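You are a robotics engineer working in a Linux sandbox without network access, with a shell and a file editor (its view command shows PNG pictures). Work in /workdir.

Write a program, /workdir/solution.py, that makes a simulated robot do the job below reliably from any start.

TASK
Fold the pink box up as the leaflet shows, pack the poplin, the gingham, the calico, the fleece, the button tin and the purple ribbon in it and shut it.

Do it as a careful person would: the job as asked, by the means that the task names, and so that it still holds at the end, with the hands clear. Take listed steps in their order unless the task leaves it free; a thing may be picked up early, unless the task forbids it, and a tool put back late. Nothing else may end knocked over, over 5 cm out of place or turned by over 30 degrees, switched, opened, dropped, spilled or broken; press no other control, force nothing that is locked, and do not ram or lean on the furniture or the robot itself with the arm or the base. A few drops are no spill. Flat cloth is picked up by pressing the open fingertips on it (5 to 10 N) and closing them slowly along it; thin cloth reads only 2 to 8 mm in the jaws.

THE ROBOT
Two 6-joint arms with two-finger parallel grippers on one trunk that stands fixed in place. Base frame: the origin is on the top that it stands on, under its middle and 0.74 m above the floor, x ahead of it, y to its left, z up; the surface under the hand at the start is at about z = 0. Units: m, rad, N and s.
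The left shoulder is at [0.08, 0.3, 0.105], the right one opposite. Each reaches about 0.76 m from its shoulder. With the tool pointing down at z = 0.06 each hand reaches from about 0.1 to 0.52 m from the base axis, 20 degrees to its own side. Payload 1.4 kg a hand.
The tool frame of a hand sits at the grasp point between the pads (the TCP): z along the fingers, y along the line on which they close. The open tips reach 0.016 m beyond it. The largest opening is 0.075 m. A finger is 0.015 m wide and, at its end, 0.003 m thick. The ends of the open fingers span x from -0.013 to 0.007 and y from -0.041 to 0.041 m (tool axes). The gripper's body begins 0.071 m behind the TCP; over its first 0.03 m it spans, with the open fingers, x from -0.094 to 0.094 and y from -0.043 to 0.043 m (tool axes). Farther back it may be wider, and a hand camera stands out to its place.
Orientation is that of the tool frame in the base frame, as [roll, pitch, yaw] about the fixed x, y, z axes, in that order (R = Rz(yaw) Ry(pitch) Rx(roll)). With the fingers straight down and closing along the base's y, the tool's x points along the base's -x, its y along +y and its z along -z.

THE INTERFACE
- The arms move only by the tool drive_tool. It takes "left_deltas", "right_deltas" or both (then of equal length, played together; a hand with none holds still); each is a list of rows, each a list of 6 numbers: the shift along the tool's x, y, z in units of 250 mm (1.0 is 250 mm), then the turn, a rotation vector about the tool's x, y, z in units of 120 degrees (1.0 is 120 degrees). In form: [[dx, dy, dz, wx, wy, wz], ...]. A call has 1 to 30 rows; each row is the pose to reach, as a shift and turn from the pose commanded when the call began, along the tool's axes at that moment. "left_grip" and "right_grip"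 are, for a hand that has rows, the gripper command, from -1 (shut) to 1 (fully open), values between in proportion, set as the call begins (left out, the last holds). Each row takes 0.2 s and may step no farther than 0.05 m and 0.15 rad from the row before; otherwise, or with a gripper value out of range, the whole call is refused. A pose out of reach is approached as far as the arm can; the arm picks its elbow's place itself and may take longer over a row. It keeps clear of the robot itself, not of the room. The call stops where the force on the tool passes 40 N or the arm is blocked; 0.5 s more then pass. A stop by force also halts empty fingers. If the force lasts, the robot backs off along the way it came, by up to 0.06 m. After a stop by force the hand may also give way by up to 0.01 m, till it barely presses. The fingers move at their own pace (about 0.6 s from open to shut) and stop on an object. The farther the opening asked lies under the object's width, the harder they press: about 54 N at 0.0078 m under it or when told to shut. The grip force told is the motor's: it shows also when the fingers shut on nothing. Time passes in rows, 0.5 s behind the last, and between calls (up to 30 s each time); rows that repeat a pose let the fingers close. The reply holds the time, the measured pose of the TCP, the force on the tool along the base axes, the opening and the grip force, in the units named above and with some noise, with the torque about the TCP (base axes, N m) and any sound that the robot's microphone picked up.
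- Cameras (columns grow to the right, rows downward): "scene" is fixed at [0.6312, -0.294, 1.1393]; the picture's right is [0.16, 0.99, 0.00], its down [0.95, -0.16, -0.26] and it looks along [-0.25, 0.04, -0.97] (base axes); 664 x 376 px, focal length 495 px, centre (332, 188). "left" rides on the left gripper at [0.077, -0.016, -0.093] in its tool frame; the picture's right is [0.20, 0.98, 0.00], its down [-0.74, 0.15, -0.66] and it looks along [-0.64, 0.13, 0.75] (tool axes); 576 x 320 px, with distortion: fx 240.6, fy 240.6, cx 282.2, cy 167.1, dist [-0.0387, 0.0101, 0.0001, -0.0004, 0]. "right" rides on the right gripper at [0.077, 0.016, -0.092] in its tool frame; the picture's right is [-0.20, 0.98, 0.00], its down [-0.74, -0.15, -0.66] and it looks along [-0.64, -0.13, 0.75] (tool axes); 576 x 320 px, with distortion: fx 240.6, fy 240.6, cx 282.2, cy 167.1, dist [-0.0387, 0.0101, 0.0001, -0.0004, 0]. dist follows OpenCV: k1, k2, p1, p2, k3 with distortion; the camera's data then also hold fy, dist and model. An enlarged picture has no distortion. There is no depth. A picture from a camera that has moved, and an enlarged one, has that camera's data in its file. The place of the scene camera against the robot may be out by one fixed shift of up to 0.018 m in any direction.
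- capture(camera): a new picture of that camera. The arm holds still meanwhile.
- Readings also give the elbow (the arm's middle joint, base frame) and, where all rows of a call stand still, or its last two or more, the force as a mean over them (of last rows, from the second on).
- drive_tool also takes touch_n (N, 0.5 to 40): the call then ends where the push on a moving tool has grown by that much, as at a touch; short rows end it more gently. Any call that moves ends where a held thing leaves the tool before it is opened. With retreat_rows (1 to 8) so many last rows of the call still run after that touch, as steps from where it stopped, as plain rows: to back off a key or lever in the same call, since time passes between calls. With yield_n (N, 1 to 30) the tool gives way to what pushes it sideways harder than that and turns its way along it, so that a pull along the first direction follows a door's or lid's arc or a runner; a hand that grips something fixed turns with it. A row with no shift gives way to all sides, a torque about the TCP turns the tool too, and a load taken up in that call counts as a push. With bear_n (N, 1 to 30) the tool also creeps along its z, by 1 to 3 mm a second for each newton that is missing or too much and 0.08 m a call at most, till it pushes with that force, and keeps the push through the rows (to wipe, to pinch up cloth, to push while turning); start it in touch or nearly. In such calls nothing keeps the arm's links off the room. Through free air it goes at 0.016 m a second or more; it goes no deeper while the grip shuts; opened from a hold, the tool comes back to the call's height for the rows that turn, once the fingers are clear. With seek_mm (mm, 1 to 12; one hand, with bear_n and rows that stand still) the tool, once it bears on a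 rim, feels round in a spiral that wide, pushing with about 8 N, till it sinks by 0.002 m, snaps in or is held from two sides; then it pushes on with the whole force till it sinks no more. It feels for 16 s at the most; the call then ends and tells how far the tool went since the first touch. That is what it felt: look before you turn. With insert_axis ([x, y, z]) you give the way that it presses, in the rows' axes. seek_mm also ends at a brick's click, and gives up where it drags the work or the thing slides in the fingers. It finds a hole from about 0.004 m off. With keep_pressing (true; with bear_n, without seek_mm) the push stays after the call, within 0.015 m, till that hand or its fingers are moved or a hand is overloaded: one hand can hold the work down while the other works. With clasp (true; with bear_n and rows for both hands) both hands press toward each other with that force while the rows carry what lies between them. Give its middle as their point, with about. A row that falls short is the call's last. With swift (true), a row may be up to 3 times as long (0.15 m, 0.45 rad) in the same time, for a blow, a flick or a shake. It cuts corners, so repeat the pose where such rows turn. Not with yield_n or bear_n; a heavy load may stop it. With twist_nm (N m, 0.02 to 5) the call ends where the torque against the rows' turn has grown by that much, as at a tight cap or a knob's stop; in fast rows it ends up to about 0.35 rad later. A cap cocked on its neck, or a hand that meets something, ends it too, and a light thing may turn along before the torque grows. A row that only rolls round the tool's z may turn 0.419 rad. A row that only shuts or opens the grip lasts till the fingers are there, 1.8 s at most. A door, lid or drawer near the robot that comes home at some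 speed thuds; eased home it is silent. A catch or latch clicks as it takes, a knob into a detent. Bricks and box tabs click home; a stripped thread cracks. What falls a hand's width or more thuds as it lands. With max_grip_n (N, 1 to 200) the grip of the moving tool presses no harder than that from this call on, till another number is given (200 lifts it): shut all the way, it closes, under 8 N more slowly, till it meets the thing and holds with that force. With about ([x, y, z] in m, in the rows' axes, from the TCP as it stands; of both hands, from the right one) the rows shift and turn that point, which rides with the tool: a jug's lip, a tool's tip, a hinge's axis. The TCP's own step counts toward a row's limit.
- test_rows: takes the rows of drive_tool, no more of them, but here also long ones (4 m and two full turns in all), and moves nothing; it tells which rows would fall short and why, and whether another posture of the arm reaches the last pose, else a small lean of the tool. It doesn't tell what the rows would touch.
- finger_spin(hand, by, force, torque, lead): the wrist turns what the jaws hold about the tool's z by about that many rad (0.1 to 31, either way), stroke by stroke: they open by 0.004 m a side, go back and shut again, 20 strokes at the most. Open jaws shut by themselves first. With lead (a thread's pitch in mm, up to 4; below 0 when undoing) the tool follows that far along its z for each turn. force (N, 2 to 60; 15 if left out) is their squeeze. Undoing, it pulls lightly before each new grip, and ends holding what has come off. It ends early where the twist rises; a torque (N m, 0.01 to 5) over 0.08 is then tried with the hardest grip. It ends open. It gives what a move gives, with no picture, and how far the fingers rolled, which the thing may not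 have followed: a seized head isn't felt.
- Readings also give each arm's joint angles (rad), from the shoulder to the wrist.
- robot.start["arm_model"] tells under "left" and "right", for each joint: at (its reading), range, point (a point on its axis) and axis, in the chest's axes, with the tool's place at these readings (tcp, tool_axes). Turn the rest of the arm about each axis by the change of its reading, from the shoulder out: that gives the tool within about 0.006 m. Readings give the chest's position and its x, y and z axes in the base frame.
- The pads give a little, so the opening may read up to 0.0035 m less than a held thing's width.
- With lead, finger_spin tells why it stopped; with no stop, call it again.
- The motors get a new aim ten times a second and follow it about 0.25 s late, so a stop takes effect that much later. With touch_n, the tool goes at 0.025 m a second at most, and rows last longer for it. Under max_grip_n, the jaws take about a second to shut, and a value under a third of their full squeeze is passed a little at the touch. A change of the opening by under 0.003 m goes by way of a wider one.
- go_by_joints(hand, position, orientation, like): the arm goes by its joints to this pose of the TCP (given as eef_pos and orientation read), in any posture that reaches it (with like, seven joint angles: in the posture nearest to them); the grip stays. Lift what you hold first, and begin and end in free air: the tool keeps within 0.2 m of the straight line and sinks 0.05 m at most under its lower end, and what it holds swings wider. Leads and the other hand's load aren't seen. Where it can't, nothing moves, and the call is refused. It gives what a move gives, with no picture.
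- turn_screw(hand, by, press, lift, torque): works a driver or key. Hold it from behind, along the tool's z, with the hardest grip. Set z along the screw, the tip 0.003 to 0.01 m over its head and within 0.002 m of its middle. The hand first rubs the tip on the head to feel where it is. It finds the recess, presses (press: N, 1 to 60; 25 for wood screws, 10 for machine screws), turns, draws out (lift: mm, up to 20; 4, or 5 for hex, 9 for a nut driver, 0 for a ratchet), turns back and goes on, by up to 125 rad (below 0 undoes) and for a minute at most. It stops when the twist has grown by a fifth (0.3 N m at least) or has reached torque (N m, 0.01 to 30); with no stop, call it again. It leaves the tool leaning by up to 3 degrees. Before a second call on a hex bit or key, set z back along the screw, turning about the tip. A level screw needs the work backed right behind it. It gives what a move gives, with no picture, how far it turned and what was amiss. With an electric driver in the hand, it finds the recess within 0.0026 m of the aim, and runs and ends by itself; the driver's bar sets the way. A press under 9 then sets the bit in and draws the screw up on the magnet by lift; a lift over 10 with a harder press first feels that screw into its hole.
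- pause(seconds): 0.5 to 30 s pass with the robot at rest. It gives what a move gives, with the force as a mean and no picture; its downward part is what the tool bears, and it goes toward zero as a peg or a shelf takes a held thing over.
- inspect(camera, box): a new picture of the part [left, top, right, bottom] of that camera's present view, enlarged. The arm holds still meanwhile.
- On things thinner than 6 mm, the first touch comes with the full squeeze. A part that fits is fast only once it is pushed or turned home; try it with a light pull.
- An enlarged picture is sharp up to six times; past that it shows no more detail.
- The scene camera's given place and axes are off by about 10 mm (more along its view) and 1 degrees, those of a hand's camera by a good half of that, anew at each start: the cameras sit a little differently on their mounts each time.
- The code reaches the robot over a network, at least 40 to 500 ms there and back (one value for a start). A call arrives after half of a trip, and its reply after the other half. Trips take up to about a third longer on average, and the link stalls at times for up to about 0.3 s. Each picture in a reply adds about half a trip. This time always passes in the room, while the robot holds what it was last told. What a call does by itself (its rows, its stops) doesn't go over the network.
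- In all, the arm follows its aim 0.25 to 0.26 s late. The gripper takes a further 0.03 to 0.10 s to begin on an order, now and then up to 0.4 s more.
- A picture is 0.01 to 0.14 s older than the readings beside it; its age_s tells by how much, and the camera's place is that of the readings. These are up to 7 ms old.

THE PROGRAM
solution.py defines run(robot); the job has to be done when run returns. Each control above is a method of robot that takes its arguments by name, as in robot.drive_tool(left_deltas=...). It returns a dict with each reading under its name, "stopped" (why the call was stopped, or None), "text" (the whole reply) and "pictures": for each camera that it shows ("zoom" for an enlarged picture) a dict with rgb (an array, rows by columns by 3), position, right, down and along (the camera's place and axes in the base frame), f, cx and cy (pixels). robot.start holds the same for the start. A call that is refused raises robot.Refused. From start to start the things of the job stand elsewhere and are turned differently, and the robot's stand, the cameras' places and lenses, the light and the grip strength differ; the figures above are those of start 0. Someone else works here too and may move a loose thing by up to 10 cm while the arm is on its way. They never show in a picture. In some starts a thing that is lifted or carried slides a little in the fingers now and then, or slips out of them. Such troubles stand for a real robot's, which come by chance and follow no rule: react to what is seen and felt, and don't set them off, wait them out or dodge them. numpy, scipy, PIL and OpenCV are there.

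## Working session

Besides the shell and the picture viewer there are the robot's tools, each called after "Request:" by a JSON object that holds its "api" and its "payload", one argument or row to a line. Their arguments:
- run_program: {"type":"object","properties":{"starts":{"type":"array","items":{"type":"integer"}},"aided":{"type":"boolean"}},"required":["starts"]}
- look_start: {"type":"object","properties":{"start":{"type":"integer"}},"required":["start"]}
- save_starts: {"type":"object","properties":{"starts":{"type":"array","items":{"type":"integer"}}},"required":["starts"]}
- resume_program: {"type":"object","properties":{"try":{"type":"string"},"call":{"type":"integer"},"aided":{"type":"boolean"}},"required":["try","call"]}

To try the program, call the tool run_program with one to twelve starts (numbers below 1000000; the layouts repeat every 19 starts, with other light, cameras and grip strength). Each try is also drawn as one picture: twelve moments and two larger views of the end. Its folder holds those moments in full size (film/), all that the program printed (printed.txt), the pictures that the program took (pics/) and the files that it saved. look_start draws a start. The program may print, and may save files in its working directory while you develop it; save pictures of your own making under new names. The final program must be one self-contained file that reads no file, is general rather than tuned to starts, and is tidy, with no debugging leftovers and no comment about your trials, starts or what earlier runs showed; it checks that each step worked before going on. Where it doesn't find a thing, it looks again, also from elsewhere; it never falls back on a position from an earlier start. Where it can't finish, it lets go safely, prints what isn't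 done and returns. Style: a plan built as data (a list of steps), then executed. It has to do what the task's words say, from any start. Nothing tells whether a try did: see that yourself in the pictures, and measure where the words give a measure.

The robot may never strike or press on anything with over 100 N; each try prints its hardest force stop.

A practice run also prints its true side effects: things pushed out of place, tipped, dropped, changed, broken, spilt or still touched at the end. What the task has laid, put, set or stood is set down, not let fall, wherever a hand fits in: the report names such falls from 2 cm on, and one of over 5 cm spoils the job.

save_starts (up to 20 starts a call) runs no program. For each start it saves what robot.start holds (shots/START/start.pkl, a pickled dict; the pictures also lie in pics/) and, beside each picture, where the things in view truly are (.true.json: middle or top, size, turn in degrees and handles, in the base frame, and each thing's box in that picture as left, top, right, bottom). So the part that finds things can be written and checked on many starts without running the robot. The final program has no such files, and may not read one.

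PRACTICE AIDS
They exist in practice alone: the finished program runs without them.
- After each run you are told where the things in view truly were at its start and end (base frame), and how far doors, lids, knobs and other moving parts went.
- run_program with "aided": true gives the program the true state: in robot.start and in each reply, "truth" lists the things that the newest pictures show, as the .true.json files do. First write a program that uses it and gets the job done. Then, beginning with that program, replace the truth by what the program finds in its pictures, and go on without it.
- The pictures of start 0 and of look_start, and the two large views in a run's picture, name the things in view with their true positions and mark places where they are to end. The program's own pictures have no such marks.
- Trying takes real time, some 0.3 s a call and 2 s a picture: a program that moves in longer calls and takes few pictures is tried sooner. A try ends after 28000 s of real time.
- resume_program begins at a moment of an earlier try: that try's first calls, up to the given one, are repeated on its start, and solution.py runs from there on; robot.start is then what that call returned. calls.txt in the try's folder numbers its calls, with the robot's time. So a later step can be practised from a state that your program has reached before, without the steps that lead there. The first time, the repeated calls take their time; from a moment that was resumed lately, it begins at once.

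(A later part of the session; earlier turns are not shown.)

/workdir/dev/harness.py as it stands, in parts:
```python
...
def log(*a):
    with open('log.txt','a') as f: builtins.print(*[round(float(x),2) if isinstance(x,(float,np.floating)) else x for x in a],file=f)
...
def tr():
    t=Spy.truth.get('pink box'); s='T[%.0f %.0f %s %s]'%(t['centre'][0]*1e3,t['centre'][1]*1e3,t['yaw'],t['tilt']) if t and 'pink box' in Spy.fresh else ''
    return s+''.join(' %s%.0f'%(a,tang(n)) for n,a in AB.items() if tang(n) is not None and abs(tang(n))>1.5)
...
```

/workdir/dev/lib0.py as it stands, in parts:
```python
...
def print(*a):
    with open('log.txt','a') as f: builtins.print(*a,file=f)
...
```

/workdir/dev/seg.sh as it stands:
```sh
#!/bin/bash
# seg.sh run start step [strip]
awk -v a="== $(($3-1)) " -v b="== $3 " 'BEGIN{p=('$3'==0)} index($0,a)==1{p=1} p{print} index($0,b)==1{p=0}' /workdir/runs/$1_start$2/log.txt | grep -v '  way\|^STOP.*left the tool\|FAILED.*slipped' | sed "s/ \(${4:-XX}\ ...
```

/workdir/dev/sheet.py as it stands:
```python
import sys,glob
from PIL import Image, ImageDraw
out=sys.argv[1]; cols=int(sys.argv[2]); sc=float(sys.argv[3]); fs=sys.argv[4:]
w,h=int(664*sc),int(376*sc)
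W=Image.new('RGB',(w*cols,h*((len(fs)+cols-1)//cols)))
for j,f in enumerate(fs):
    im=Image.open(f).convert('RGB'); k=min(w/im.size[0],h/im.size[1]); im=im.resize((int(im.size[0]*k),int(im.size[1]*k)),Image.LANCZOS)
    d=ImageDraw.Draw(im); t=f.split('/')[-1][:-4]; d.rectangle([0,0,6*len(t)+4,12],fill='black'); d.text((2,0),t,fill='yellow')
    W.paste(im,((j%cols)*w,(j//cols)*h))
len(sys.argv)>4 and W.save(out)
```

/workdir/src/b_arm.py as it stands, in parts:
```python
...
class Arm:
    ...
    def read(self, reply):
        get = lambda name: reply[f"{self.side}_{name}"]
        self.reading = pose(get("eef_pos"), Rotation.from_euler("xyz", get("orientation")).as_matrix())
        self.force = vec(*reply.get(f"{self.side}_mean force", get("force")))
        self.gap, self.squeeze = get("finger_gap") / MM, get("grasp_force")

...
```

```bash
cd /workdir; dev/seg.sh 102 132 10 'LS\|RS' | head -60; dev/seg.sh 102 132 6 'XX' | head -14
```

```text
== 9 bend the front wall over call 341 t 647.5
  chk 345 0.59 d7/0.4 E[354 -397 -174.6] | T[366 -399 -175.0 0] LFE85 RFE89 FW49 WT39
   . 346 brush r tip (-1 -127 86) lag (1 -0 2) F (-0 1 1) gap 49.3/0.3 T[366 -399 -175.0 0] LFE85 RFE89 FW49 WT39
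   . 347 brush r tip (-1 -111 84) lag (2 -5 8) F (0 -1 2) gap 49.3/0.2 T[366 -402 -174.0 0] LFE85 RFE89 FW50 WT51 IW3
   . 348 brush r tip (-2 -96 80) lag (3 -8 12) F (1 0 3) gap 49.3/0.1 T[366 -402 -174.0 0] LFE85 RFE89 FW53 WT64 IW6
   . 349 brush r tip (-2 -76 75) lag (3 -10 12) F (1 -1 3) gap 49.3/0.1 T[366 -402 -174.0 0] LFE85 RFE89 FW66 WT70 IW7
   . 350 brush r tip (-3 -63 65) lag (1 -6 9) F (-1 0 4) gap 49.3/0.0 T[366 -402 -174.0 0] LFE91 RFE89 FW85 WT72 IW7
   . 351 brush r tip (-3 -62 54) lag (-1 -2 9) F (2 -0 4) gap 49.3/0.1 T[366 -402 -174.0 0] LFE95 RFE91 FW87 WT79 IW9
   . 352 brush r tip (-2 -62 39) lag (-2 3 9) F (-1 1 5) gap 49.3/0.0 T[366 -402 -174.0 0] LFE98 RFE96 FW91 WT91 IW10
   . 353 brush r tip (-2 -63 32) lag (-3 5 13) F (-0 0 7) gap 49.3/0.2 T[366 -402 -174.0 0] LFE94 RFE95 FW91 WT98 IW12
   . 354 brush r tip (-2 -54 24) lag (-3 5 16) F (1 0 8) gap 37.4/0.5 T[366 -400 -174.0 0] LFE94 RFE94 FW91 WT99 IW23
   . 355 brush r tip (-2 -56 22) lag (-3 4 16) F (0 0 9) gap 30.8/1.1 T[365 -398 -174.0 0] LFE93 RFE94 FW91 WT99 IW30
   . 356 brush r tip (-2 -60 16) lag (-3 1 14) F (-0 -0 6) gap 21.0/5.9 T[365 -399 -175.0 0] LFE92 RFE92 FW90 WT98 IW56
   . 357 brush r tip (-2 -60 15) lag (-2 2 5) F (1 -0 3) gap 21.3/5.4 T[364 -399 -175.0 0] LFE90 RFE90 FW90 WT98 IW56
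   . 358 brush r tip (-1 -61 3) lag (-3 1 9) F (-0 -1 5) gap 23.4/21.3 T[364 -398 -175.0 0] LFE89 RFE89 FW88 WT96 IW60
   . 359 brush r tip (2 -61 6) lag (2 1 -4) F (-0 0 -1) gap 28.0/51.9 T[361 -395 -175.0 1] LFE89 RFE89 FW85 IW132
   . 360 brush r tip (2 -61 7) lag (2 1 -3) F (-0 -0 -1) gap 28.0/51.5 T[361 -395 -175.0 1] LFE89 RFE89 FW85 IW133
   . 361 brush r tip (1 -60 2) lag (-4 2 24) F (-0 -1 15) gap 27.6/50.2 T[362 -396 -175.0 0] LFE89 RFE89 FW86 IW134
   . 362 brush r tip (1 -60 2) lag (-4 2 24) F (-0 -1 14) gap 27.6/50.9 T[362 -396 -175.0 0] LFE89 RFE89 FW86 IW134
   . 363 brush r tip (1 -60 2) lag (-4 2 24) F (0 -1 14) gap 27.6/50.5 T[362 -396 -175.0 0] LFE89 RFE89 FW86 IW134
   . 364 brush r tip (1 -60 2) lag (-0 0 1) F (1 -0 -0) gap 27.6/50.2 T[362 -396 -175.0 0] LFE89 RFE89 FW86 IW134
   . 365 brush r tip (1 -60 2) lag (-0 0 1) F (0 -0 0) gap 27.6/50.1 T[362 -396 -175.0 0] LFE89 RFE89 FW86 IW134
   . 366 brush r tip (1 -62 7) lag (1 -0 -3) F (0 0 -1) gap 27.6/50.6 T[362 -394 -175.0 1] LFE89 RFE89 FW86 IW134
   . 367 brush r tip (1 -62 7) lag (1 -0 -3) F (0 -0 -1) gap 27.6/50.2 T[362 -394 -175.0 1] LFE89 RFE89 FW86 IW134
   . 368 brush r tip (1 -60 2) lag (-4 3 24) F (1 -1 15) gap 27.6/50.4 T[362 -396 -175.0 0] LFE89 RFE89 FW86 IW134
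   . 369 brush r tip (1 -60 2) lag (-4 3 24) F (1 -1 15) gap 27.6/50.5 T[362 -396 -175.0 0] LFE89 RFE89 FW86 IW134
   . 370 brush r tip (1 -60 2) lag (-4 3 24) F (0 -1 15) gap 27.6/49.9 T[362 -396 -175.0 0] LFE89 RFE89 FW86 IW134
   . 371 brush r tip (1 -60 2) lag (-0 -0 1) F (-0 -0 1) gap 27.6/49.8 T[362 -397 -175.0 0] LFE89 RFE89 FW86 IW134
   . 372 brush r tip (1 -60 2) lag (-0 -0 1) F (-0 -0 1) gap 27.6/49.7 T[362 -397 -175.0 0] LFE89 RFE89 FW86 IW134
   . 373 brush r tip (1 -62 6) lag (1 -0 -4) F (-0 -0 -1) gap 27.6/49.6 T[362 -394 -175.0 1] LFE89 RFE89 FW86 IW134
   . 374 brush r tip (1 -62 6) lag (1 -0 -4) F (-0 0 -1) gap 27.6/49.6 T[362 -394 -175.0 1] LFE89 RFE89 FW86 IW134
   . 375 brush r tip (1 -59 2) lag (-5 3 24) F (-1 -1 15) gap 27.6/49.8 T[363 -396 -175.0 0] LFE89 RFE89 FW86 IW134
   . 376 brush r tip (1 -59 1) lag (-5 3 24) F (-1 -1 15) gap 27.6/49.2 T[363 -396 -175.0 0] LFE89 RFE89 FW86 IW134
   . 377 brush r tip (1 -59 1) lag (-5 3 24) F (-1 -1 15) gap 27.6/49.4 T[363 -396 -175.0 0] LFE89 RFE89 FW86 IW134
   . 378 brush r tip (1 -59 1) lag (-5 3 24) F (-1 -1 15) gap 27.6/49.1 T[363 -396 -175.0 0] LFE89 RFE89 FW86 IW134
   . 379 brush r tip (1 -59 2) lag (-0 0 1) F (0 0 -0) gap 27.6/49.3 T[363 -396 -175.0 0] LFE89 RFE89 FW86 IW134
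   . 380 brush r tip (1 -59 2) lag (-0 0 1) F (-1 -0 1) gap 27.6/49.7 T[363 -396 -175.0 0] LFE89 RFE89 FW86 IW134
   . 381 brush r tip (1 -62 7) lag (1 -1 -3) F (-1 -0 -1) gap 27.6/50.3 T[362 -394 -175.0 1] LFE89 RFE89 FW86 IW134
   . 382 brush r tip (1 -62 7) lag (1 -1 -3) F (-0 -0 -1) gap 27.6/49.4 T[362 -394 -175.0 1] LFE89 RFE89 FW86 IW134
   . 383 brush r tip (1 -60 2) lag (-4 2 24) F (2 -1 14) gap 27.6/49.5 T[362 -396 -175.0 0] LFE89 RFE89 FW86 IW135
   . 384 brush r tip (1 -60 2) lag (-4 2 24) F (1 -1 14) gap 27.6/49.1 T[362 -396 -175.0 0] LFE89 RFE89 FW86 IW135
   . 385 brush r tip (1 -60 1) lag (-4 2 24) F (1 -1 14) gap 27.6/48.6 T[362 -396 -175.0 0] LFE89 RFE89 FW86 IW135
   . 386 brush r tip (1 -60 1) lag (-4 2 24) F (1 -1 14) gap 27.6/49.5 T[362 -396 -175.0 0] LFE89 RFE89 FW86 IW135
   . 387 brush r tip (1 -59 3) lag (-1 0 1) F (2 -1 1) gap 27.6/49.2 T[363 -396 -175.0 0] LFE89 RFE89 FW86 IW135
   . 388 brush r tip (1 -59 2) lag (-1 0 1) F (0 -0 0) gap 27.6/49.5 T[363 -396 -175.0 0] LFE89 RFE89 FW86 IW135
   . 389 brush r tip (1 -61 7) lag (1 0 -3) F (0 0 -1) gap 27.6/49.8 T[363 -394 -175.0 1] LFE89 RFE89 FW86 IW135
   . 390 brush r tip (0 -61 7) lag (0 0 -3) F (0 -0 -1) gap 27.6/49.0 T[363 -394 -175.0 1] LFE89 RFE89 FW86 IW135
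   . 391 brush r tip (2 -59 2) lag (-4 3 24) F (1 -1 14) gap 27.6/48.6 T[362 -397 -175.0 0] LFE89 RFE89 FW86 IW135
   . 392 brush r tip (2 -59 2) lag (-4 3 24) F (1 -1 14) gap 27.6/48.6 T[362 -397 -175.0 0] LFE89 RFE89 FW86 IW135
   . 393 brush r tip (2 -59 2) lag (-4 3 24) F (1 -1 15) gap 27.6/49.1 T[362 -397 -175.0 0] LFE89 RFE89 FW86 IW135
   . 394 brush r tip (2 -59 2) lag (-4 3 24) F (1 -1 14) gap 27.6/48.8 T[362 -397 -175.0 0] LFE89 RFE89 FW86 IW135
   . 395 brush r tip (1 -59 2) lag (-0 0 1) F (1 -0 0) gap 27.6/49.2 T[362 -397 -175.0 0] LFE89 RFE89 FW86 IW135
   . 396 brush r tip (1 -59 2) lag (-0 0 1) F (-0 -0 1) gap 27.6/48.4 T[362 -397 -175.0 0] LFE89 RFE89 FW86 IW135
   . 397 grip r tip (1 -60 3) lag (-1 -1 1) F (-0 -0 0) gap 74.9/0.0 T[362 -400 -175.0 0] LFE86 RFE89 FW52 WT15 IW81
   . 398 squeeze_wall r tip (0 -62 56) lag (0 -0 -4) F (-3 1 -0) gap 74.9/0.2 T[362 -400 -175.0 0] LFE86 RFE89 FW52 WT15 IW81
 fit 402 0.78 d5/0.6 E[349 -392 -175.6] FW54 | T[362 -400 -175.0 0] LFE86 RFE89 FW52 WT15 IW81 RBE-13
 fit 406 0.72 d4/0.5 E[349 -392 -175.5] FW53 | T[362 -400 -175.0 0] LFE86 RFE89 FW52 WT15 IW81 LBE-14
 fit 411 0.66 d4/0.5 E[349 -392 -175.5] FW54 | T[362 -400 -175.0 0] IW81 LBE-14 RBE-13
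FAILED 411 expect the front wall stands at 54 degrees
 fit 416 0.81 d1/0.0 E[349 -393 -175.5] FW52 | T[362 -400 -175.0 0] LFE86 RFE89 FW52 WT15 IW81 RBE-13
== 5 turn the right front ear in call 262 t 481.6
  chk 266 0.63 d1/0.1 E[346 -391 -175.1] | T[359 -398 -175.0 0] LS88 LFE-14 RFE90 LBE-14
   . 267 pinch r tip (-112 -101 18) lag (0 3 2) F (0 -0 0) gap 24.1/0.1 T[359 -398 -175.0 0] LS88 LFE-14 RFE90 LBE-14
   . 268 pinch r tip (-111 -102 18) lag (1 2 2) F (1 -0 1) gap 2.1/56.5 T[359 -399 -175.0 0] LS87 LFE-15 RFE90 LBE-14
   . 270 pinch r tip (-78 -31 20) lag (7 6 12) F (-1 2 4) gap 2.1/56.7 T[359 -416 -170.0 0] LS86 LFE143 RFE90 LBE-14
   . 272 pinch r tip (-67 -62 20) lag (-1 3 2) F (-4 1 2) gap 2.1/56.9 T[363 -409 -171.0 1] LS87 LFE90 RFE90 LBE-14
   . 273 grip r tip (-66 -63 20) lag (-1 2 2) F (1 0 0) gap 22.0/0.0 T[363 -409 -171.0 0] LS87 LFE85 RFE90 LBE-14
   . 274 pinch r tip (-67 -63 55) lag (0 2 -3) F (0 -0 -2) gap 22.0/0.0 T[363 -409 -171.0 0] LS87 LFE85 RFE90 LBE-14
 fit 278 0.85 d12/4.0 E[349 -403 -171.1] LFE90 | T[363 -409 -171.0 0] LS87 RS88 LFE85 RFE90 RBE-13
== 6 turn the left front ear in call 279 t 520.8
```

```bash
cd /workdir && dev/seg.sh 102 111 10 'LS\|RS' | head -60; dev/seg.sh 102 111 12 'FW\|WT\|IW\|LFE\|RFE' | head -24
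```

```text
== 9 bend the front wall over call 344 t 609.1
  chk 348 0.71 d7/0.3 E[353 -396 -173.8] | T[364 -398 -173.0 0] LFE89 RFE89 FW51 WT39
   . 349 brush r tip (-1 -125 85) lag (1 -0 2) F (1 -0 0) gap 49.7/0.0 T[364 -398 -173.0 0] LFE89 RFE89 FW51 WT39
   . 350 brush r tip (-2 -111 84) lag (2 -5 8) F (1 -1 3) gap 49.3/0.2 T[364 -399 -173.0 0] LFE89 RFE89 FW52 WT51 IW3
   . 351 brush r tip (-2 -96 79) lag (2 -8 10) F (1 -0 2) gap 49.3/0.1 T[364 -399 -173.0 0] LFE89 RFE89 FW54 WT65 IW6
   . 352 brush r tip (-2 -75 75) lag (3 -9 12) F (-0 -0 3) gap 49.3/0.0 T[364 -399 -173.0 0] LFE89 RFE89 FW72 WT67 IW6
   . 353 brush r tip (-2 -63 64) lag (1 -6 8) F (-1 -0 4) gap 49.3/0.0 T[364 -399 -173.0 0] LFE90 RFE93 FW88 WT70 IW7
   . 354 brush r tip (-3 -63 53) lag (-1 -3 8) F (-1 0 5) gap 49.7/0.0 T[364 -399 -173.0 0] LFE94 RFE97 FW91 WT77 IW9
   . 355 brush r tip (-2 -64 39) lag (-3 -0 10) F (-2 1 5) gap 49.7/0.0 T[364 -399 -173.0 0] LFE94 RFE97 FW91 WT89 IW10
   . 356 brush r tip (-2 -65 31) lag (-4 3 12) F (0 -0 7) gap 49.7/0.1 T[364 -399 -173.0 0] LFE93 RFE95 FW91 WT98 IW13
   . 357 brush r tip (-2 -56 22) lag (-4 3 13) F (1 -1 7) gap 37.4/0.0 T[364 -394 -173.0 0] LFE93 RFE94 FW91 WT98 IW22
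   . 358 brush r tip (-2 -56 22) lag (0 0 0) F (-1 -0 0) gap 31.5/4.5 T[364 -396 -173.0 0] LFE93 RFE93 FW91 WT98 IW30
   . 359 brush r tip (-2 -56 21) lag (0 0 0) F (0 -0 0) gap 31.5/4.3 T[364 -396 -173.0 0] LFE92 RFE92 FW91 WT98 IW32
   . 360 brush r tip (-2 -56 20) lag (0 0 0) F (-0 0 0) gap 31.1/4.2 T[364 -396 -173.0 0] LFE91 RFE91 FW91 WT98 IW34
   . 361 brush r tip (-2 -56 21) lag (0 0 0) F (-3 -0 3) gap 26.9/2.0 T[363 -400 -174.0 0] LFE90 RFE90 FW90 WT97 IW39
   . 362 brush r tip (-2 -55 22) lag (0 0 0) F (-1 1 1) gap 26.2/3.9 T[363 -401 -174.0 0] LFE90 RFE90 FW90 WT97 IW40
   . 363 brush r tip (-2 -55 23) lag (0 0 0) F (-0 0 -1) gap 23.1/4.9 T[363 -402 -174.0 0] LFE90 RFE90 FW90 WT98 IW43
   . 364 brush r tip (-2 -57 21) lag (-2 5 11) F (1 0 7) gap 22.7/2.2 T[363 -402 -174.0 0] LFE90 RFE90 FW90 WT98 IW44
   . 365 brush r tip (-2 -58 9) lag (-5 4 15) F (1 1 8) gap 22.7/4.4 T[363 -400 -174.0 0] LFE90 RFE90 FW90 WT98 IW56
   . 366 brush r tip (-1 -59 10) lag (-1 3 0) F (-0 -0 0) gap 22.7/4.7 T[362 -399 -174.0 0] LFE90 RFE90 FW90 WT98 IW56
   . 367 brush r tip (-1 -61 11) lag (-1 0 1) F (0 -0 1) gap 8.4/58.7 T[363 -403 -173.0 0] LFE90 RFE90 FW90 WT73 IW108
   . 368 brush r tip (-1 -61 10) lag (-7 1 31) F (-0 -0 20) gap 8.4/59.6 T[363 -403 -173.0 0] LFE90 RFE90 FW90 WT73 IW108
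NOTE 369 heard: click, click
   . 369 brush r tip (-1 -60 7) lag (-7 1 29) F (1 -1 18) gap 9.1/16.2 T[363 -403 -173.0 0] LFE90 RFE90 FW90 WT81 IW100
   . 370 brush r tip (-1 -61 7) lag (-0 -0 0) F (-1 -1 1) gap 9.1/16.1 T[363 -403 -173.0 0] LFE90 RFE90 FW90 WT81 IW100
   . 371 brush r tip (-1 -61 7) lag (-1 -0 0) F (-1 0 0) gap 14.0/0.0 T[363 -403 -173.0 0] LFE90 RFE90 FW89 WT81 IW98
   . 372 grip r tip (-0 -61 7) lag (0 -1 0) F (1 -0 0) gap 22.0/0.0 T[363 -403 -173.0 0] LFE90 RFE90 FW89 WT81 IW98
   . 373 squeeze_wall r tip (1 -62 57) lag (1 -0 -3) F (1 -1 -1) gap 22.0/0.1 T[363 -403 -173.0 0] LFE90 RFE90 FW89 WT81 IW98
 fit 377 0.79 d8/0.4 E[351 -397 -174.5] FW92 | T[363 -403 -173.0 0] LFE90 RFE90 FW89 WT81 IW98 RBE-15
  chk 381 0.74 d0/0.1 E[352 -397 -174.4] | T[363 -403 -173.0 0] LFE90 RFE90 FW89 WT81 IW98
   . 382 settle r tip (0 -70 71) lag (0 -1 -1) F (1 1 0) gap 74.9/0.1 T[363 -403 -173.0 0] LFE90 RFE90 FW89 WT81 IW98
   . 383 seat_wall r tip (-1 -65 39) lag (-18 -11 36) F (2 -0 19) gap 74.9/0.0 T[363 -403 -173.0 0] LFE90 RFE90 FW91 WT88 IW91
   . 385 seat_wall r tip (-2 -69 69) lag (-2 0 -3) F (0 1 0) gap 74.9/0.0 T[363 -403 -173.0 0] LFE90 RFE90 FW89 WT88 IW91
 fit 389 0.79 d1/0.2 E[352 -396 -174.3] | T[363 -403 -173.0 0] LFE90 RFE90 FW89 WT88 IW91 RBE-15
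== 10 roll the front wall in call 390 t 677.5
== 11 turn the right back ear in call 422 t 741.3
  chk 427 0.80 d3/0.0 E[374 -327 150.5] | T[384 -333 151.0 0] LS90 LBE-14 RBE90
   . 428 pinch r tip (-110 103 16) lag (1 -2 0) F (-2 0 1) gap 24.5/0.1 T[384 -333 151.0 0] LS90 LBE-14 RBE90
   . 429 pinch r tip (-111 103 16) lag (0 -1 -0) F (0 0 0) gap 2.1/58.6 T[385 -333 151.0 2] LS90 LBE-14 RBE90
   . 431 pinch r tip (-77 30 18) lag (7 -7 10) F (1 1 5) gap 2.1/59.0 T[424 -304 131.0 4] LS90 LBE128
   . 433 pinch r tip (-70 61 17) lag (-4 -4 -1) F (-3 0 1) gap 2.1/58.7 T[411 -317 139.0 2] LS90 LBE83 RBE90
   . 434 grip r tip (-67 61 16) lag (-2 -4 -2) F (-1 -0 0) gap 22.0/0.1 T[411 -316 139.0 0] LS90 LBE76 RBE90
   . 435 pinch r tip (-65 62 53) lag (2 -3 -6) F (4 0 -1) gap 22.0/0.1 T[411 -316 139.0 0] LS90 LBE76 RBE90
 fit 439 0.81 d32/11.9 E[401 -309 138.5] LBE79 | T[411 -316 139.0 0] RS89 RBE90
== 12 turn the left back ear in call 440 t 784.5
```

```bash
cd /workdir && python3 - <<'E'
import re
for s in ('111','122'):
    last={}; step=''
    for l in open('runs/102_start%s/log.txt'%s):
        if l.startswith('=='): step=l.split()[1]
        t=l.split('T[')[-1] if 'T[' in l else ''
        for k in('WT','LBE'):
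            m=re.findall(' '+k+r'(-?\d+)',t)
            if m and step and int(step)>=10 and abs(int(m[0])-last.get(k,0))>1:
                last[k]=int(m[0]); print(s,step,k,m[0],l[:150].strip())
E
ls runs/102_start111/film runs/102_start111/*.png; ls runs/102_start111/fit_07[6-9]*jpg
```

```text
111 10 WT 88 chk 395 0.86 d1/0.3 E[351 -397 -174.0] | T[363 -403 -173.0 0] RS90 RFE90 FW89 WT88 IW91 RBE-15
111 11 LBE -14 chk 427 0.80 d3/0.0 E[374 -327 150.5] | T[384 -333 151.0 0] LS90 LFE90 WT88 LBE-14 RBE90
111 11 LBE 128 . 431 pinch r tip (-77 30 18) lag (7 -7 10) F (1 1 5) gap 2.1/59.0 T[424 -304 131.0 4] LS90 LFE90 FW89 WT88 IW91 LBE128
111 11 LBE 83 . 433 pinch r tip (-70 61 17) lag (-4 -4 -1) F (-3 0 1) gap 2.1/58.7 T[411 -317 139.0 2] LS90 LFE90 IW91 LBE83 RBE90
111 11 LBE 76 . 434 grip r tip (-67 61 16) lag (-2 -4 -2) F (-1 -0 0) gap 22.0/0.1 T[411 -316 139.0 0] LS90 LFE90 IW91 LBE76 RBE90
111 12 WT 84 . 447 pinch r tip (101 70 62) lag (-4 -9 13) F (-0 -2 4) gap 2.1/58.4 T[377 -357 137.0 61] RS89 RFE90 FW89 WT84 IW94 RBE89 BW53
111 12 WT 82 . 488 pinch r tip (102 74 57) lag (-2 -5 9) F (-1 -1 3) gap 2.1/59.3 T[391 -356 136.0 70] RS89 RFE90 FW89 WT82 IW97 RBE89 BW68
111 13 LBE 80 chk 501 0.79 d1/0.0 E[413 -309 137.1] | T[423 -316 138.0 0] LBE80 RBE89 BW28 LID6
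122 10 WT 90 chk 427 0.87 d4/0.7 E[362 -407 -173.3] | T[366 -399 -174.0 0] LS89 LFE90 FW89 WT90 IW90 LBE-15
122 10 LBE -15 chk 427 0.87 d4/0.7 E[362 -407 -173.3] | T[366 -399 -174.0 0] LS89 LFE90 FW89 WT90 IW90 LBE-15
122 11 LBE -13 . 460 pinch r tip (-111 103 14) lag (0 -1 -2) F (-0 0 0) gap 2.2/60.2 T[385 -328 148.0 2] LS89 LFE90 LBE-13 RBE90
122 11 LBE 152 . 462 pinch r tip (-87 33 15) lag (-6 -3 7) F (1 1 3) gap 2.2/59.9 T[386 -328 150.0 1] LS89 LFE90 FW89 WT89 IW90 LBE152
122 11 LBE 97 . 464 pinch r tip (-70 63 17) lag (-5 -2 -2) F (-1 -0 0) gap 2.2/59.9 T[385 -329 151.0 2] LS89 LFE90 IW90 LBE97 RBE90
122 11 LBE 91 . 465 grip r tip (-68 63 16) lag (-2 -2 -3) F (-1 -0 0) gap 22.0/0.2 T[385 -329 151.0 0] LS89 LFE90 IW90 LBE91 RBE90
122 21 LBE 83 . 716 grip l tip (-59 34 8) lag (-1 0 -1) F (-0 -0 0) gap 50.8/0.1 T[316 -166 -87.0 0] LS89 FW89 WT89 IW90 LBE83 BW33 LW50
runs/102_start111/film.png
runs/102_start111/map_0088.png

runs/102_start111/film:
00_0s.png
01_201s.png
02_399s.png
03_608s.png
04_750s.png
05_855s.png
06_959s.png
07_1050s.png
08_1176s.png
09_1305s.png
10_1350s.png
11_1443s.png
runs/102_start111/fit_0775_0.jpg
runs/102_start111/fit_0775_1.jpg
```

```bash
cd /workdir && dev/seg.sh 102 111 13 'LS\|RS\|LFE\|RFE' | head -50; python3 dev/sheet.py /tmp/s.png 2 1.3 runs/102_start111/fit_0775_1.jpg runs/102_start111/film/11_1443s.png runs/102_start111/fit_0716_1.jpg runs/102_start111/fit_0720_1.jpg
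```

```text
== 12 turn the left back ear in call 440 t 784.5
  chk 444 0.81 d0/0.2 E[401 -309 138.8] | T[411 -316 139.0 0] FW89 WT88 IW91 RBE90
   . 445 pinch r tip (104 18 17) lag (1 -2 0) F (-1 -0 -0) gap 29.7/0.1 T[411 -316 139.0 0] FW89 WT88 IW91 RBE90
   . 446 pinch r tip (104 19 16) lag (2 -1 -1) F (-0 -1 0) gap 2.1/58.6 T[409 -314 140.0 2] FW89 WT88 IW91 RBE90
   . 447 pinch r tip (101 70 62) lag (-4 -9 13) F (-0 -2 4) gap 2.1/58.4 T[377 -357 137.0 61] FW89 WT84 IW94 RBE89 BW53
   . 449 pinch r tip (105 22 30) lag (2 2 14) F (1 3 8) gap 2.1/59.5 T[402 -322 139.0 12] FW89 WT84 IW94 RBE89 BW24
   . 450 grip r tip (103 19 20) lag (0 -1 3) F (0 0 2) gap 22.0/0.0 T[402 -323 139.0 0] FW89 WT84 IW94 RBE89 BW19
   . 451 pinch r tip (106 20 53) lag (0 0 -4) F (1 -0 -2) gap 22.0/0.1 T[402 -323 139.0 0] FW89 WT84 IW94 RBE89 BW19
 fit 455 0.95 d13/0.7 E[390 -316 137.8] BW23 | T[402 -323 139.0 0] WT84 IW94 RBE89 BW19 LID5
 fit 459 0.91 d13/0.6 E[390 -315 137.9] BW23 | T[402 -323 139.0 0] FW89 WT84 IW94 RBE89 BW19
 fit 463 0.88 d13/0.6 E[390 -316 137.9] BW22 | T[402 -323 139.0 0] LBE76 RBE89 BW19 LID5
FAILED 463 expect the back wall stands at 22 degrees
 fit 467 0.93 d0/0.2 E[390 -316 138.1] BW23 | T[402 -323 139.0 0] WT84 IW94 RBE89 BW19 LID5
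  chk 471 0.88 d2/0.1 E[392 -316 138.3] | T[402 -323 139.0 0] FW89 WT84 IW94 RBE89 BW19
   . 472 pinch r tip (105 -2 18) lag (2 -2 0) F (1 -1 0) gap 23.8/0.1 T[402 -323 139.0 0] FW89 WT84 IW94 RBE89 BW19
   . 473 pinch r tip (104 -1 17) lag (1 -1 -1) F (1 1 -0) gap 2.1/59.1 T[399 -320 139.0 2] FW89 WT84 IW94 RBE89 BW19
   . 474 pinch r tip (87 -27 22) lag (2 -0 -1) F (0 0 -0) gap 2.1/59.3 T[429 -312 139.0 2] FW89 WT84 IW94 RBE89 BW19
   . 475 pinch r tip (104 -2 17) lag (2 -2 -0) F (-1 -2 2) gap 2.1/59.3 T[430 -311 139.0 2] FW89 WT84 IW94 RBE89 BW19
   . 476 grip r tip (104 -1 16) lag (2 -1 -1) F (-0 -1 0) gap 22.0/0.2 T[430 -312 139.0 0] FW89 WT84 IW94 RBE89 BW19
   . 477 pinch r tip (106 1 58) lag (1 1 -3) F (-0 1 -0) gap 22.0/0.0 T[430 -312 139.0 0] FW89 WT84 IW94 RBE89 BW19
 fit 481 0.88 d3/0.0 E[420 -306 138.0] BW23 | T[430 -312 139.0 0] WT84 IW94 RBE89 BW19 LID5
  chk 485 0.78 d1/0.2 E[420 -305 138.3] | T[430 -312 139.0 0] FW89 WT84 IW94 RBE89 BW19
   . 486 pinch r tip (104 19 17) lag (1 -1 0) F (1 2 -0) gap 29.7/0.1 T[430 -312 139.0 0] FW89 WT84 IW94 RBE89 BW19
   . 487 pinch r tip (104 19 16) lag (1 -1 -0) F (0 1 0) gap 2.1/59.0 T[429 -310 139.0 3] FW89 WT84 IW94 RBE89 BW19
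   . 488 pinch r tip (102 74 57) lag (-2 -5 9) F (-1 -1 3) gap 2.1/59.3 T[391 -356 136.0 70] FW89 WT82 IW97 RBE89 BW68
   . 490 pinch r tip (104 20 26) lag (1 0 9) F (1 1 6) gap 2.1/58.6 T[425 -315 139.0 8] FW89 WT82 IW97 RBE89 BW32
   . 491 grip r tip (103 19 20) lag (0 -1 3) F (-0 0 1) gap 22.0/0.0 T[423 -316 138.0 0] FW89 WT82 IW97 RBE89 BW28
   . 492 pinch r tip (106 22 53) lag (1 2 -4) F (1 -0 -2) gap 22.0/0.1 T[423 -316 138.0 0] FW89 WT82 IW97 RBE89 BW28
 fit 496 0.93 d8/1.0 E[412 -309 137.1] BW32 | T[423 -316 138.0 0] WT82 RBE89 BW28 LID6
== 13 raise the back wall call 497 t 891.0
```

View /tmp/s.png

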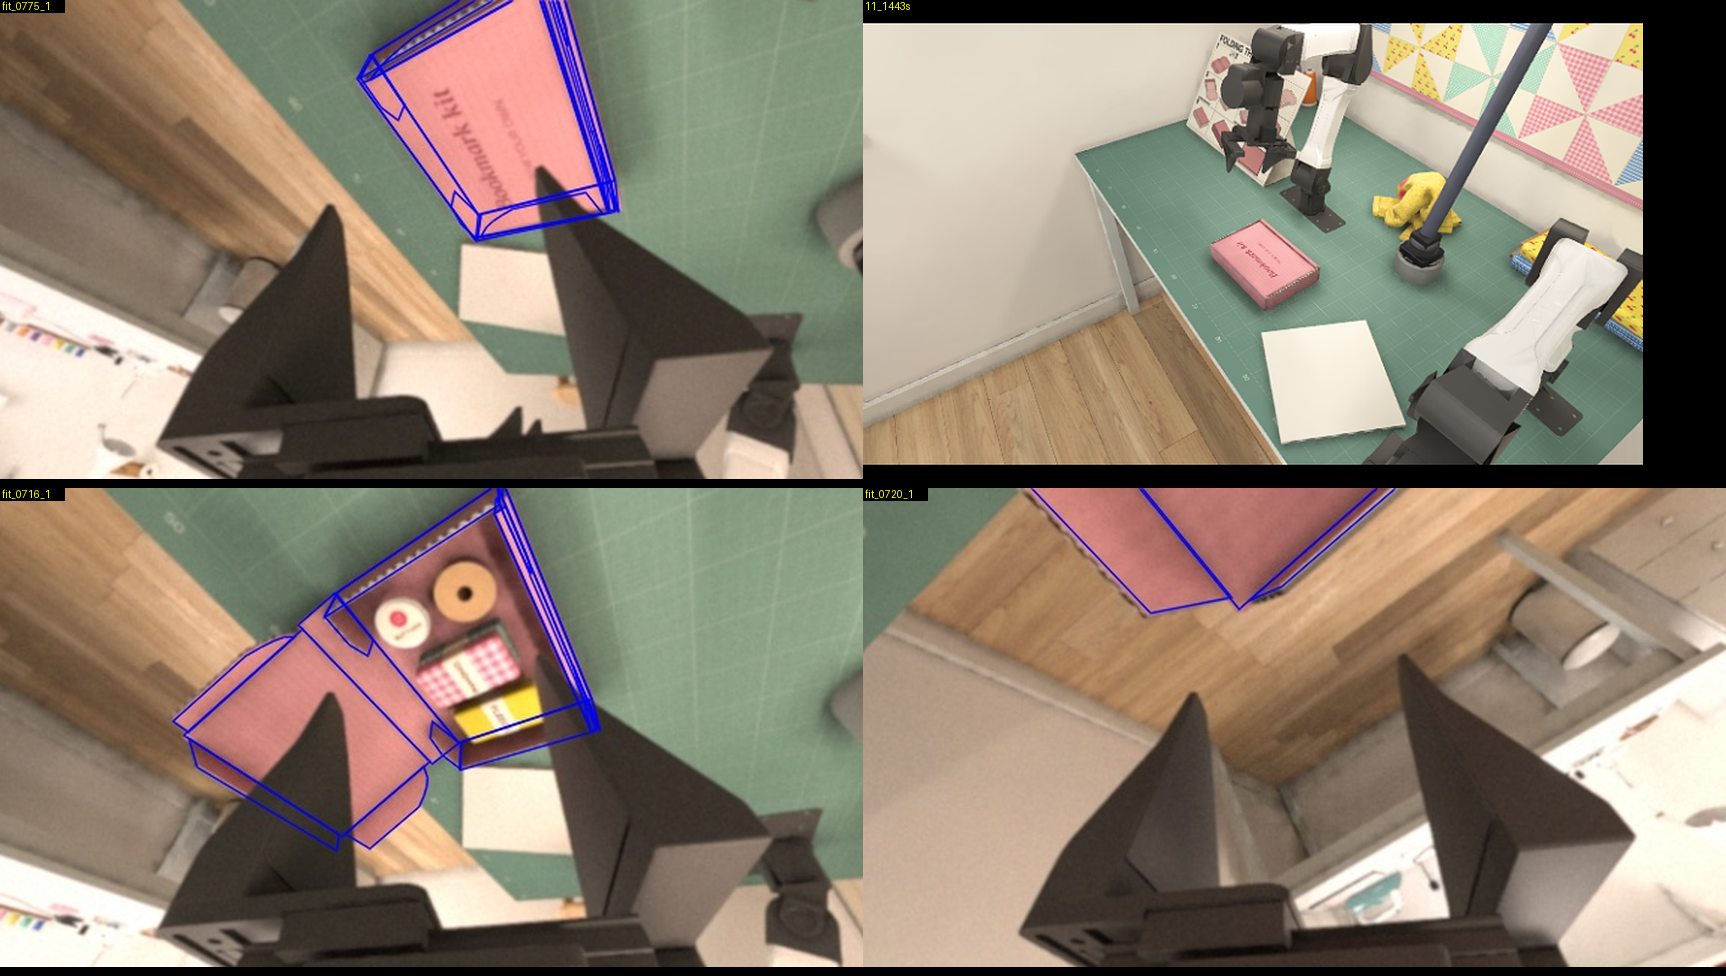

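```bash
cd /workdir && cat src/i_items.py; dev/seg.sh 102 122 22 'LS\|RS\|LFE\|RFE\|FW\|WT\|IW\|FL\|LW\|RW' | head -40
```

```text
# ---------------------------------------------------------------- the things to pack

THING_HEIGHT, BOARD = 16.5 * MM, 8 * MM
VIEW_CELL, THING_SPAN = 1.5 * MM, 32     # the pictures are laid out in such cells, a thing's looks in so many each way


def ramp(value, none, full):
    return np.clip((value - none) / (full - none), 0, 1)


def colour_maps(rgb):
    """How much each cell of a view from above looks like each colour. The mat's colour is (120, 150, 133)."""
    r, g, b = cv2.split(blur(rgb, 1))
    total = r + g + b + 30
    red, yellow = (r - g) / total, (g - b) / total
    sharp = rgb.sum(2) + 30
    mottled = cv2.erode(blur(abs(red - blur(red, 1.5)), 1.5), np.ones((5, 5)))
    return {
        "white": ramp(np.hypot(red - 0.012, yellow - 0.022), 0.055, 0.03) * ramp(total, 280, 380),
        "teal": ramp(red, -0.015, -0.04) * ramp(total / cv2.dilate(total, np.ones((35, 35))), 0.62, 0.74),
        "check": ramp(blur(red - 2 * yellow, 1.5), 0.02, 0.06) * ramp(mottled, 0.0003, 0.0035),
        "beige": ramp(np.hypot(red - 0.042, 0.7 * (yellow - 0.074)), 0.03, 0.015),
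        "yellow": ramp(yellow, 0.1, 0.15) * ramp(red, 0.11, 0.08),
        "tan": ramp(np.hypot(red - 0.075, yellow - 0.085), 0.04, 0.02),
        "red": ramp(red - yellow, 0.03, 0.09),
        "dark": ramp(total / blur(total, 5), 0.85, 0.6),
        "print": ramp(sharp / cv2.morphologyEx(sharp, cv2.MORPH_CLOSE, np.ones((5, 5))), 0.98, 0.9),
        "edge": ramp(cv2.morphologyEx(sharp, cv2.MORPH_GRADIENT, np.ones((3, 3))) / sharp, 0.02, 0.1),
    }


def patch(x, y, length, width):
    return lambda u, v: (abs(u - x) < length / 2) & (abs(v - y) < width / 2)


def ring(inner, outer, y=0):
    return lambda u, v: (inner <= np.hypot(u, v - y)) & (np.hypot(u, v - y) < outer)


def cloth_looks(colour):
    def border(u, v):
        return patch(0, 0, 88, 54)(u, v) & ~patch(0, 0, 78, 44)(u, v)

    return [(colour, patch(-25, 0, 26, 42), 1), (colour, patch(25, 0, 26, 42), 1), ("white", patch(0, 0, 16, 40), 1),
            (colour, border, -0.6)]


@dataclass(eq=False)
class Thing:
    """A thing to pack. Its looks list colours, the areas (mm) that have them, and below 0 those that don't."""
    name: str
    round: bool
    looks: list
    T: np.ndarray = None        # the middle of its underside, x along its length
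    found: bool = False         # whether it has been seen there since it was last handled
    slot: tuple = None          # where in the box it has been put

    def rim(self):
        """Points round the edge of its top."""
        ways = np.array([rot(Z * angle)[:, 0] for angle in range(0, 360, 10)])
        lengths = 22 if self.round else 1 / (abs(ways) / (39, 22, 1)).max(1, keepdims=True)
        return apply(self.T, ways * lengths * MM + Z * THING_HEIGHT)

    def seen_in(self, picture, middle, reach):
        """Its likeliest pose within reach of a point on the surface that bears it, and how alike it looks there."""
        size = np.int32(2 * (np.broadcast_to(reach, 2) / VIEW_CELL + THING_SPAN))
        corner = middle[:2] - size / 2 * VIEW_CELL
        rgb = picture.from_above(picture.balanced, corner, size, VIEW_CELL, middle[2] + THING_HEIGHT)
        hidden = smoothed((rgb.max(2) < 110) & (np.ptp(rgb, axis=2) < 16), 1, 11)
        colours = {name: np.float32(np.where(hidden, 0.25, image)) for name, image in colour_maps(rgb).items()}
        cells = np.stack(np.meshgrid(*[np.arange(-THING_SPAN, THING_SPAN + 1) * VIEW_CELL / MM] * 2), -1)
        found = []
        for yaw in np.arange(24) * (15 if self.round else 7.5):
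            likeness = 1
            for colour, area, weight in self.looks:
                kernel = np.float32(area(*np.moveaxis(cells @ rot(Z * yaw)[:2, :2], -1, 0)))
                share = cv2.matchTemplate(colours[colour], kernel / kernel.sum(), cv2.TM_CCORR)
                likeness = likeness * ((weight < 0) + weight * share)
            _, best, _, cell = cv2.minMaxLoc(likeness)
            found.append((best, yaw, cell))
        best, yaw, cell = max(found)
        return pose((*(corner + (vec(*cell) + THING_SPAN) * VIEW_CELL), middle[2]), rot(Z * yaw)), best


def things_to_pack():
    return [Thing("poplin", False, cloth_looks("teal")), Thing("gingham", False, cloth_looks("check")),
            Thing("calico", False, cloth_looks("beige")), Thing("fleece", False, cloth_looks("yellow")),
            Thing("button tin", True, [("red", ring(0, 6, 6), 1), ("red", ring(10, 15, 6), -1), ("white", ring(10, 15, 6), 1),
                                       ("print", patch(0, -7, 24, 4), 1), ("edge", ring(19.5, 23), 1)]),
            Thing("purple ribbon", True, [("dark", ring(0, 4.5), 1), ("tan", ring(8, 21), 1), ("tan", ring(23, 28), -0.6)])]


def layouts(things):
    """The ways left to share out the box (mm): two stacks of cloth side by side, and the round things next to them."""
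    for side, stacks, row in itertools.product((-58, 58), sorted(set(itertools.permutations((0, 0, 1, 1))))[::-1],
                                               ((-22, 34), (34, -22))):
        slots = [(-side * s, 5, 3 + 16 * stacks[:i].count(s)) for i, s in enumerate(stacks)] + [(side, y, 3) for y in row]
        if all(thing.slot in (None, slot) for thing, slot in zip(things, slots)):
            yield slots


@dataclass
class Transfer:
    lean: float
    gap: float
    grasp: np.ndarray
    carry: list
    place: np.ndarray

    def __iter__(self):
        return iter([self.grasp, self.place] + self.carry)


def transfers(arm, thing, goal, walls, others):
    """Take a thing across its width, and carry it level to a goal, just over the walls and clear of the others."""
    def aloft(T):
        under = walls[norm((walls - T[:3, 3]) * LEVEL) < 0.07, 2].max(initial=0.036)
        return raised(T, (under - T[2, 3]) / MM + 18)

    spins = (0, 35, -35, 70, -70) if thing.round else (0, 180)
    for lean, gap, *turns in itertools.product((0, 10, -10, 20, -20, 30, -30, 40, -40), (62, 52), spins, spins):
        hold = tip_at(Z * (4 + 6 * abs(np.sin(lean * DEG))) * MM, rot(-Y * lean) @ DOWN)
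        start, end = [pose(T[:3, 3], (arm.facing(T[:3, 3]) @ DOWN if thing.round else T[:3, :3]) @ rot(Z * turn))
                      for T, turn in zip((thing.T, goal), turns)]
        if ease(arm, [start @ hold, end @ hold]) > 0 and hand_clearance(start @ hold, np.r_[walls, others], gap) > 2 * MM:
            carry = [aloft(between(start, end, t)) @ hold for t in np.linspace(0, 1, 8)]
            if min(hand_clearance(T, np.r_[walls, others], 52) for T in [end @ hold] + carry) > MM:
                yield Transfer(lean, gap, start @ hold, carry, end @ hold)


== 21 pack the button tin call 702 t 1465.3
   .see 705 purple ribbon 0.98 (373 219 8) -15 d (0 0) | T ('(380 224 17)', 110.0, 0)
  see 705 purple ribbon 0.96 (374 220 8) -15 d (1 1) | T ('(380 224 17)', 110.0, 0)
   . 707 pick l tip (-387 82 17) lag (0 1 2) F (-1 -1 0) gap 61.9/0.1 T[316 -167 -87.0 0] LBE90 RBE89
   . 708 grip l tip (-387 81 15) lag (0 -0 1) F (0 0 0) gap 42.8/21.9 T[316 -167 -87.0 0] LBE90 RBE89
   . 709 transfer l tip (-387 79 57) lag (-0 -2 -3) F (-1 -1 -1) gap 42.8/21.0 T[316 -167 -87.0 0] LBE90 RBE89
   . 710 transfer l tip (-58 35 68) lag (-0 1 4) F (-2 -2 -1) gap 42.8/21.9 T[316 -167 -87.0 0] LBE90 BW33
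   . 711 settle l tip (-58 34 65) lag (-0 0 0) F (0 0 -1) gap 42.8/21.9 T[316 -167 -87.0 0] LBE90 BW33
  chk 714 0.89 d0/0.1 E[314 -171 -86.8] | T[316 -167 -87.0 0] LBE90 BW33
   . 715 set_down l tip (-60 34 11) lag (-2 0 2) F (-0 0 3) gap 42.8/22.2 T[316 -167 -87.0 0] LBE90 BW33
   . 716 grip l tip (-59 34 8) lag (-1 0 -1) F (-0 -0 0) gap 50.8/0.1 T[316 -166 -87.0 0] LBE83 BW33
   . 717 set_down l tip (-59 34 63) lag (-1 -0 -2) F (-1 -1 -1) gap 50.8/0.0 T[316 -166 -87.0 0] LBE83 BW33
   . 718 grip l tip (-59 34 63) lag (-1 -0 -2) F (0 0 0) gap 74.9/0.0 T[316 -166 -87.0 0] LBE83 BW33
   .see 720 purple ribbon 0.96 (346 -111 3) -15 d (2 0) | T ('(351 -107 12)', 69.0, 0)
  see 720 purple ribbon 0.95 (346 -110 3) -15 d (-1 1) | T ('(351 -107 12)', 69.0, 0)
== 22 pack the purple ribbon call 721 t 1500.0
```

```bash
cd /workdir && cat > dev/t23.py <<'E'
import glob,re,sys
# per step: estimate vs truth of the folded crease, and how far the box turned
K={5:'RFE',6:'LFE',11:'RBE',12:'LBE',13:'BW',14:'FL',15:'RW',16:'LW'}
for d in sorted(sum([glob.glob('runs/%s_start*'%r) for r in sys.argv[1:]],[])):
    try: L=open(d+'/log.txt').read().split('\n')
    except: continue
    step=0; out={}; tr={}
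    for l in L:
        if l.startswith('=='): step=int(l.split()[1])+1; continue
        if step in K:
            k=K[step]; m=re.findall(' '+k+r'(-?\d+)',l.split('T[')[-1]) if 'T[' in l else []
            if m: tr[step]=m[0]
            if l.startswith(' fit'):
                e=re.findall(' '+k+r'(-?\d+)',l.split('|')[0])
                if e: out[step]='%s %s/%s t%s'%(k,e[0],tr.get(step),re.findall(r'/([\d.]+) E',l)[0])
    print(d[5:].ljust(13),' | '.join(out.values()))
E
python3 dev/t23.py 100 101 102
```

```text
100_start41   
101_start107  RFE 87/90 t0.3 | LFE 90/90 t1.5 | RBE 89/89 t0.2 | LBE 89/91 t2.5 | BW 36/36 t0.5 | FL 89/89 t0.2 | RW 56/51 t0.6 | LW 54/50 t0.5
101_start108  RFE 88/90 t0.1 | LFE 90/90 t1.7 | RBE 89/90 t2.4 | LBE 88/91 t1.6 | BW 36/36 t0.8 | FL 88/90 t0.2 | RW 55/51 t0.5 | LW 56/50 t0.9
101_start109  RFE 87/90 t0.8 | LFE 89/90 t1.5 | RBE 89/90 t0.2 | LBE 89/89 t0.9 | BW 36/36 t0.4 | FL 88/89 t0.3 | RW 56/51 t1.1 | LW 57/50 t0.6
101_start111  RFE 87/90 t0.3 | LFE 88/86 t3.5
101_start115  RFE 87/90 t0.5 | LFE 89/90 t0.6 | RBE 89/89 t0.9 | LBE 89/91 t3.9 | BW 36/36 t0.3 | FL 88/89 t0.1 | RW 55/50 t0.6 | LW 56/50 t0.1
101_start41   RFE 88/90 t1.1 | LFE 88/90 t1.6 | RBE 90/90 t1.1 | LBE 92/90 t1.7 | BW 37/37 t0.5 | FL 87/89 t0.0 | RW 54/51 t0.6 | LW 52/50 t0.2
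101_start42   RFE 87/90 t0.4 | LFE 89/90 t1.2 | RBE 89/89 t0.3 | LBE 83/83 t1.9 | BW 36/36 t0.5 | FL 85/89 t0.1 | RW 55/51 t0.1 | LW 54/50 t0.0
101_start43   RFE 89/90 t0.1 | LFE 88/84 t5.2 | RBE 89/89 t1.1 | LBE 89/91 t5.2 | BW 36/36 t0.6 | FL 86/90 t0.1 | RW 54/51 t0.0 | LW 56/51 t0.8
101_start45   RFE 89/90 t0.3 | LFE 89/91 t3.3 | RBE 89/90 t2.2 | LBE 89/92 t4.6 | BW 36/36 t0.8 | FL 90/90 t0.2 | RW 56/51 t0.0 | LW 59/50 t0.6
101_start47   RFE 87/90 t0.4 | LFE 90/91 t2.3 | RBE 89/90 t1.3 | LBE 89/91 t4.0 | BW 36/36 t0.1 | FL 91/90 t0.6 | RW 53/52 t0.4 | LW 44/40 t1.0
101_start49   RFE 88/90 t0.5 | LFE 91/90 t0.9 | RBE 89/90 t2.2 | LBE 88/91 t2.9 | BW 37/36 t0.8 | FL 91/90 t0.4 | RW 57/51 t0.5 | LW 58/50 t0.3
101_start57   RFE 87/90 t0.1 | LFE 89/91 t1.8 | RBE 89/90 t1.5 | LBE 95/91 t2.2 | BW 36/36 t0.3 | FL 88/89 t0.1 | RW 55/51 t0.4 | LW 56/51 t0.8
102_start111  RFE 87/90 t0.6 | LFE 89/90 t1.2 | RBE 90/90 t0.2 | LBE 79/76 t11.9 | BW 32/28 t1.0 | FL 90/89 t0.6 | RW 53/49 t0.0 | LW 62/49 t0.1
102_start116  RFE 87/90 t0.4 | LFE 91/91 t1.3 | RBE 92/90 t0.3 | LBE 94/90 t1.9 | BW 37/37 t0.0 | FL 90/89 t0.1 | RW 55/51 t0.8 | LW 58/50 t0.6
102_start120  RFE 89/90 t0.5 | LFE 90/91 t1.8 | RBE 89/89 t0.3 | LBE 89/90 t1.9 | BW 36/36 t0.5 | FL 89/90 t0.5 | RW 54/50 t0.7 | LW 57/50 t0.7
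102_start121  RFE 87/90 t0.5 | LFE 89/91 t2.2 | RBE 89/90 t0.5 | LBE 95/90 t4.1 | BW 37/36 t0.7 | FL 90/89 t0.3 | RW 56/50 t0.5 | LW 56/50 t0.4
102_start122  RFE 86/90 t0.1 | LFE 89/91 t2.5 | RBE 89/90 t1.7 | LBE 89/91 t2.7 | BW 36/36 t0.4 | FL 90/89 t0.1 | RW 55/51 t0.1 | LW 57/50 t0.1
102_start124  RFE 86/90 t0.0 | LFE 90/90 t0.8 | RBE 89/90 t0.6 | LBE 89/90 t1.5 | BW 36/36 t0.2 | FL 89/89 t0.3 | RW 56/51 t0.6 | LW 56/50 t0.6
102_start126  RFE 88/90 t0.7 | LFE 89/90 t1.4 | RBE 89/90 t1.5 | LBE 94/90 t1.1 | BW 37/36 t0.0 | FL 90/89 t0.3 | RW 52/51 t0.9 | LW 54/50 t0.1
102_start128  RFE 86/90 t0.7 | LFE 88/91 t2.2 | RBE 89/90 t1.5 | LBE 89/90 t0.6 | BW 36/36 t0.3 | FL 84/89 t0.3 | RW 55/50 t1.0 | LW 48/50 t0.1
102_start129  RFE 87/90 t0.2 | LFE 90/91 t2.3 | RBE 89/90 t1.9 | LBE 89/90 t2.7 | BW 36/36 t0.3 | FL 90/90 t0.0 | RW 54/51 t0.6 | LW 58/49 t0.6
102_start131  RFE 86/90 t0.1 | LFE 89/91 t1.7 | RBE 89/90 t1.8 | LBE 88/90 t1.0 | BW 36/36 t0.2 | FL 86/89 t0.0 | RW 56/52 t1.1 | LW 52/51 t0.6
102_start132  RFE 85/90 t0.5 | LFE 90/85 t4.0
102_start47   RFE 88/90 t1.0 | LFE 90/91 t1.1 | RBE 89/90 t0.9 | LBE 94/91 t1.8 | BW 36/36 t0.1 | FL 91/90 t0.5 | RW 53/52 t0.6 | LW 44/40 t1.2
```

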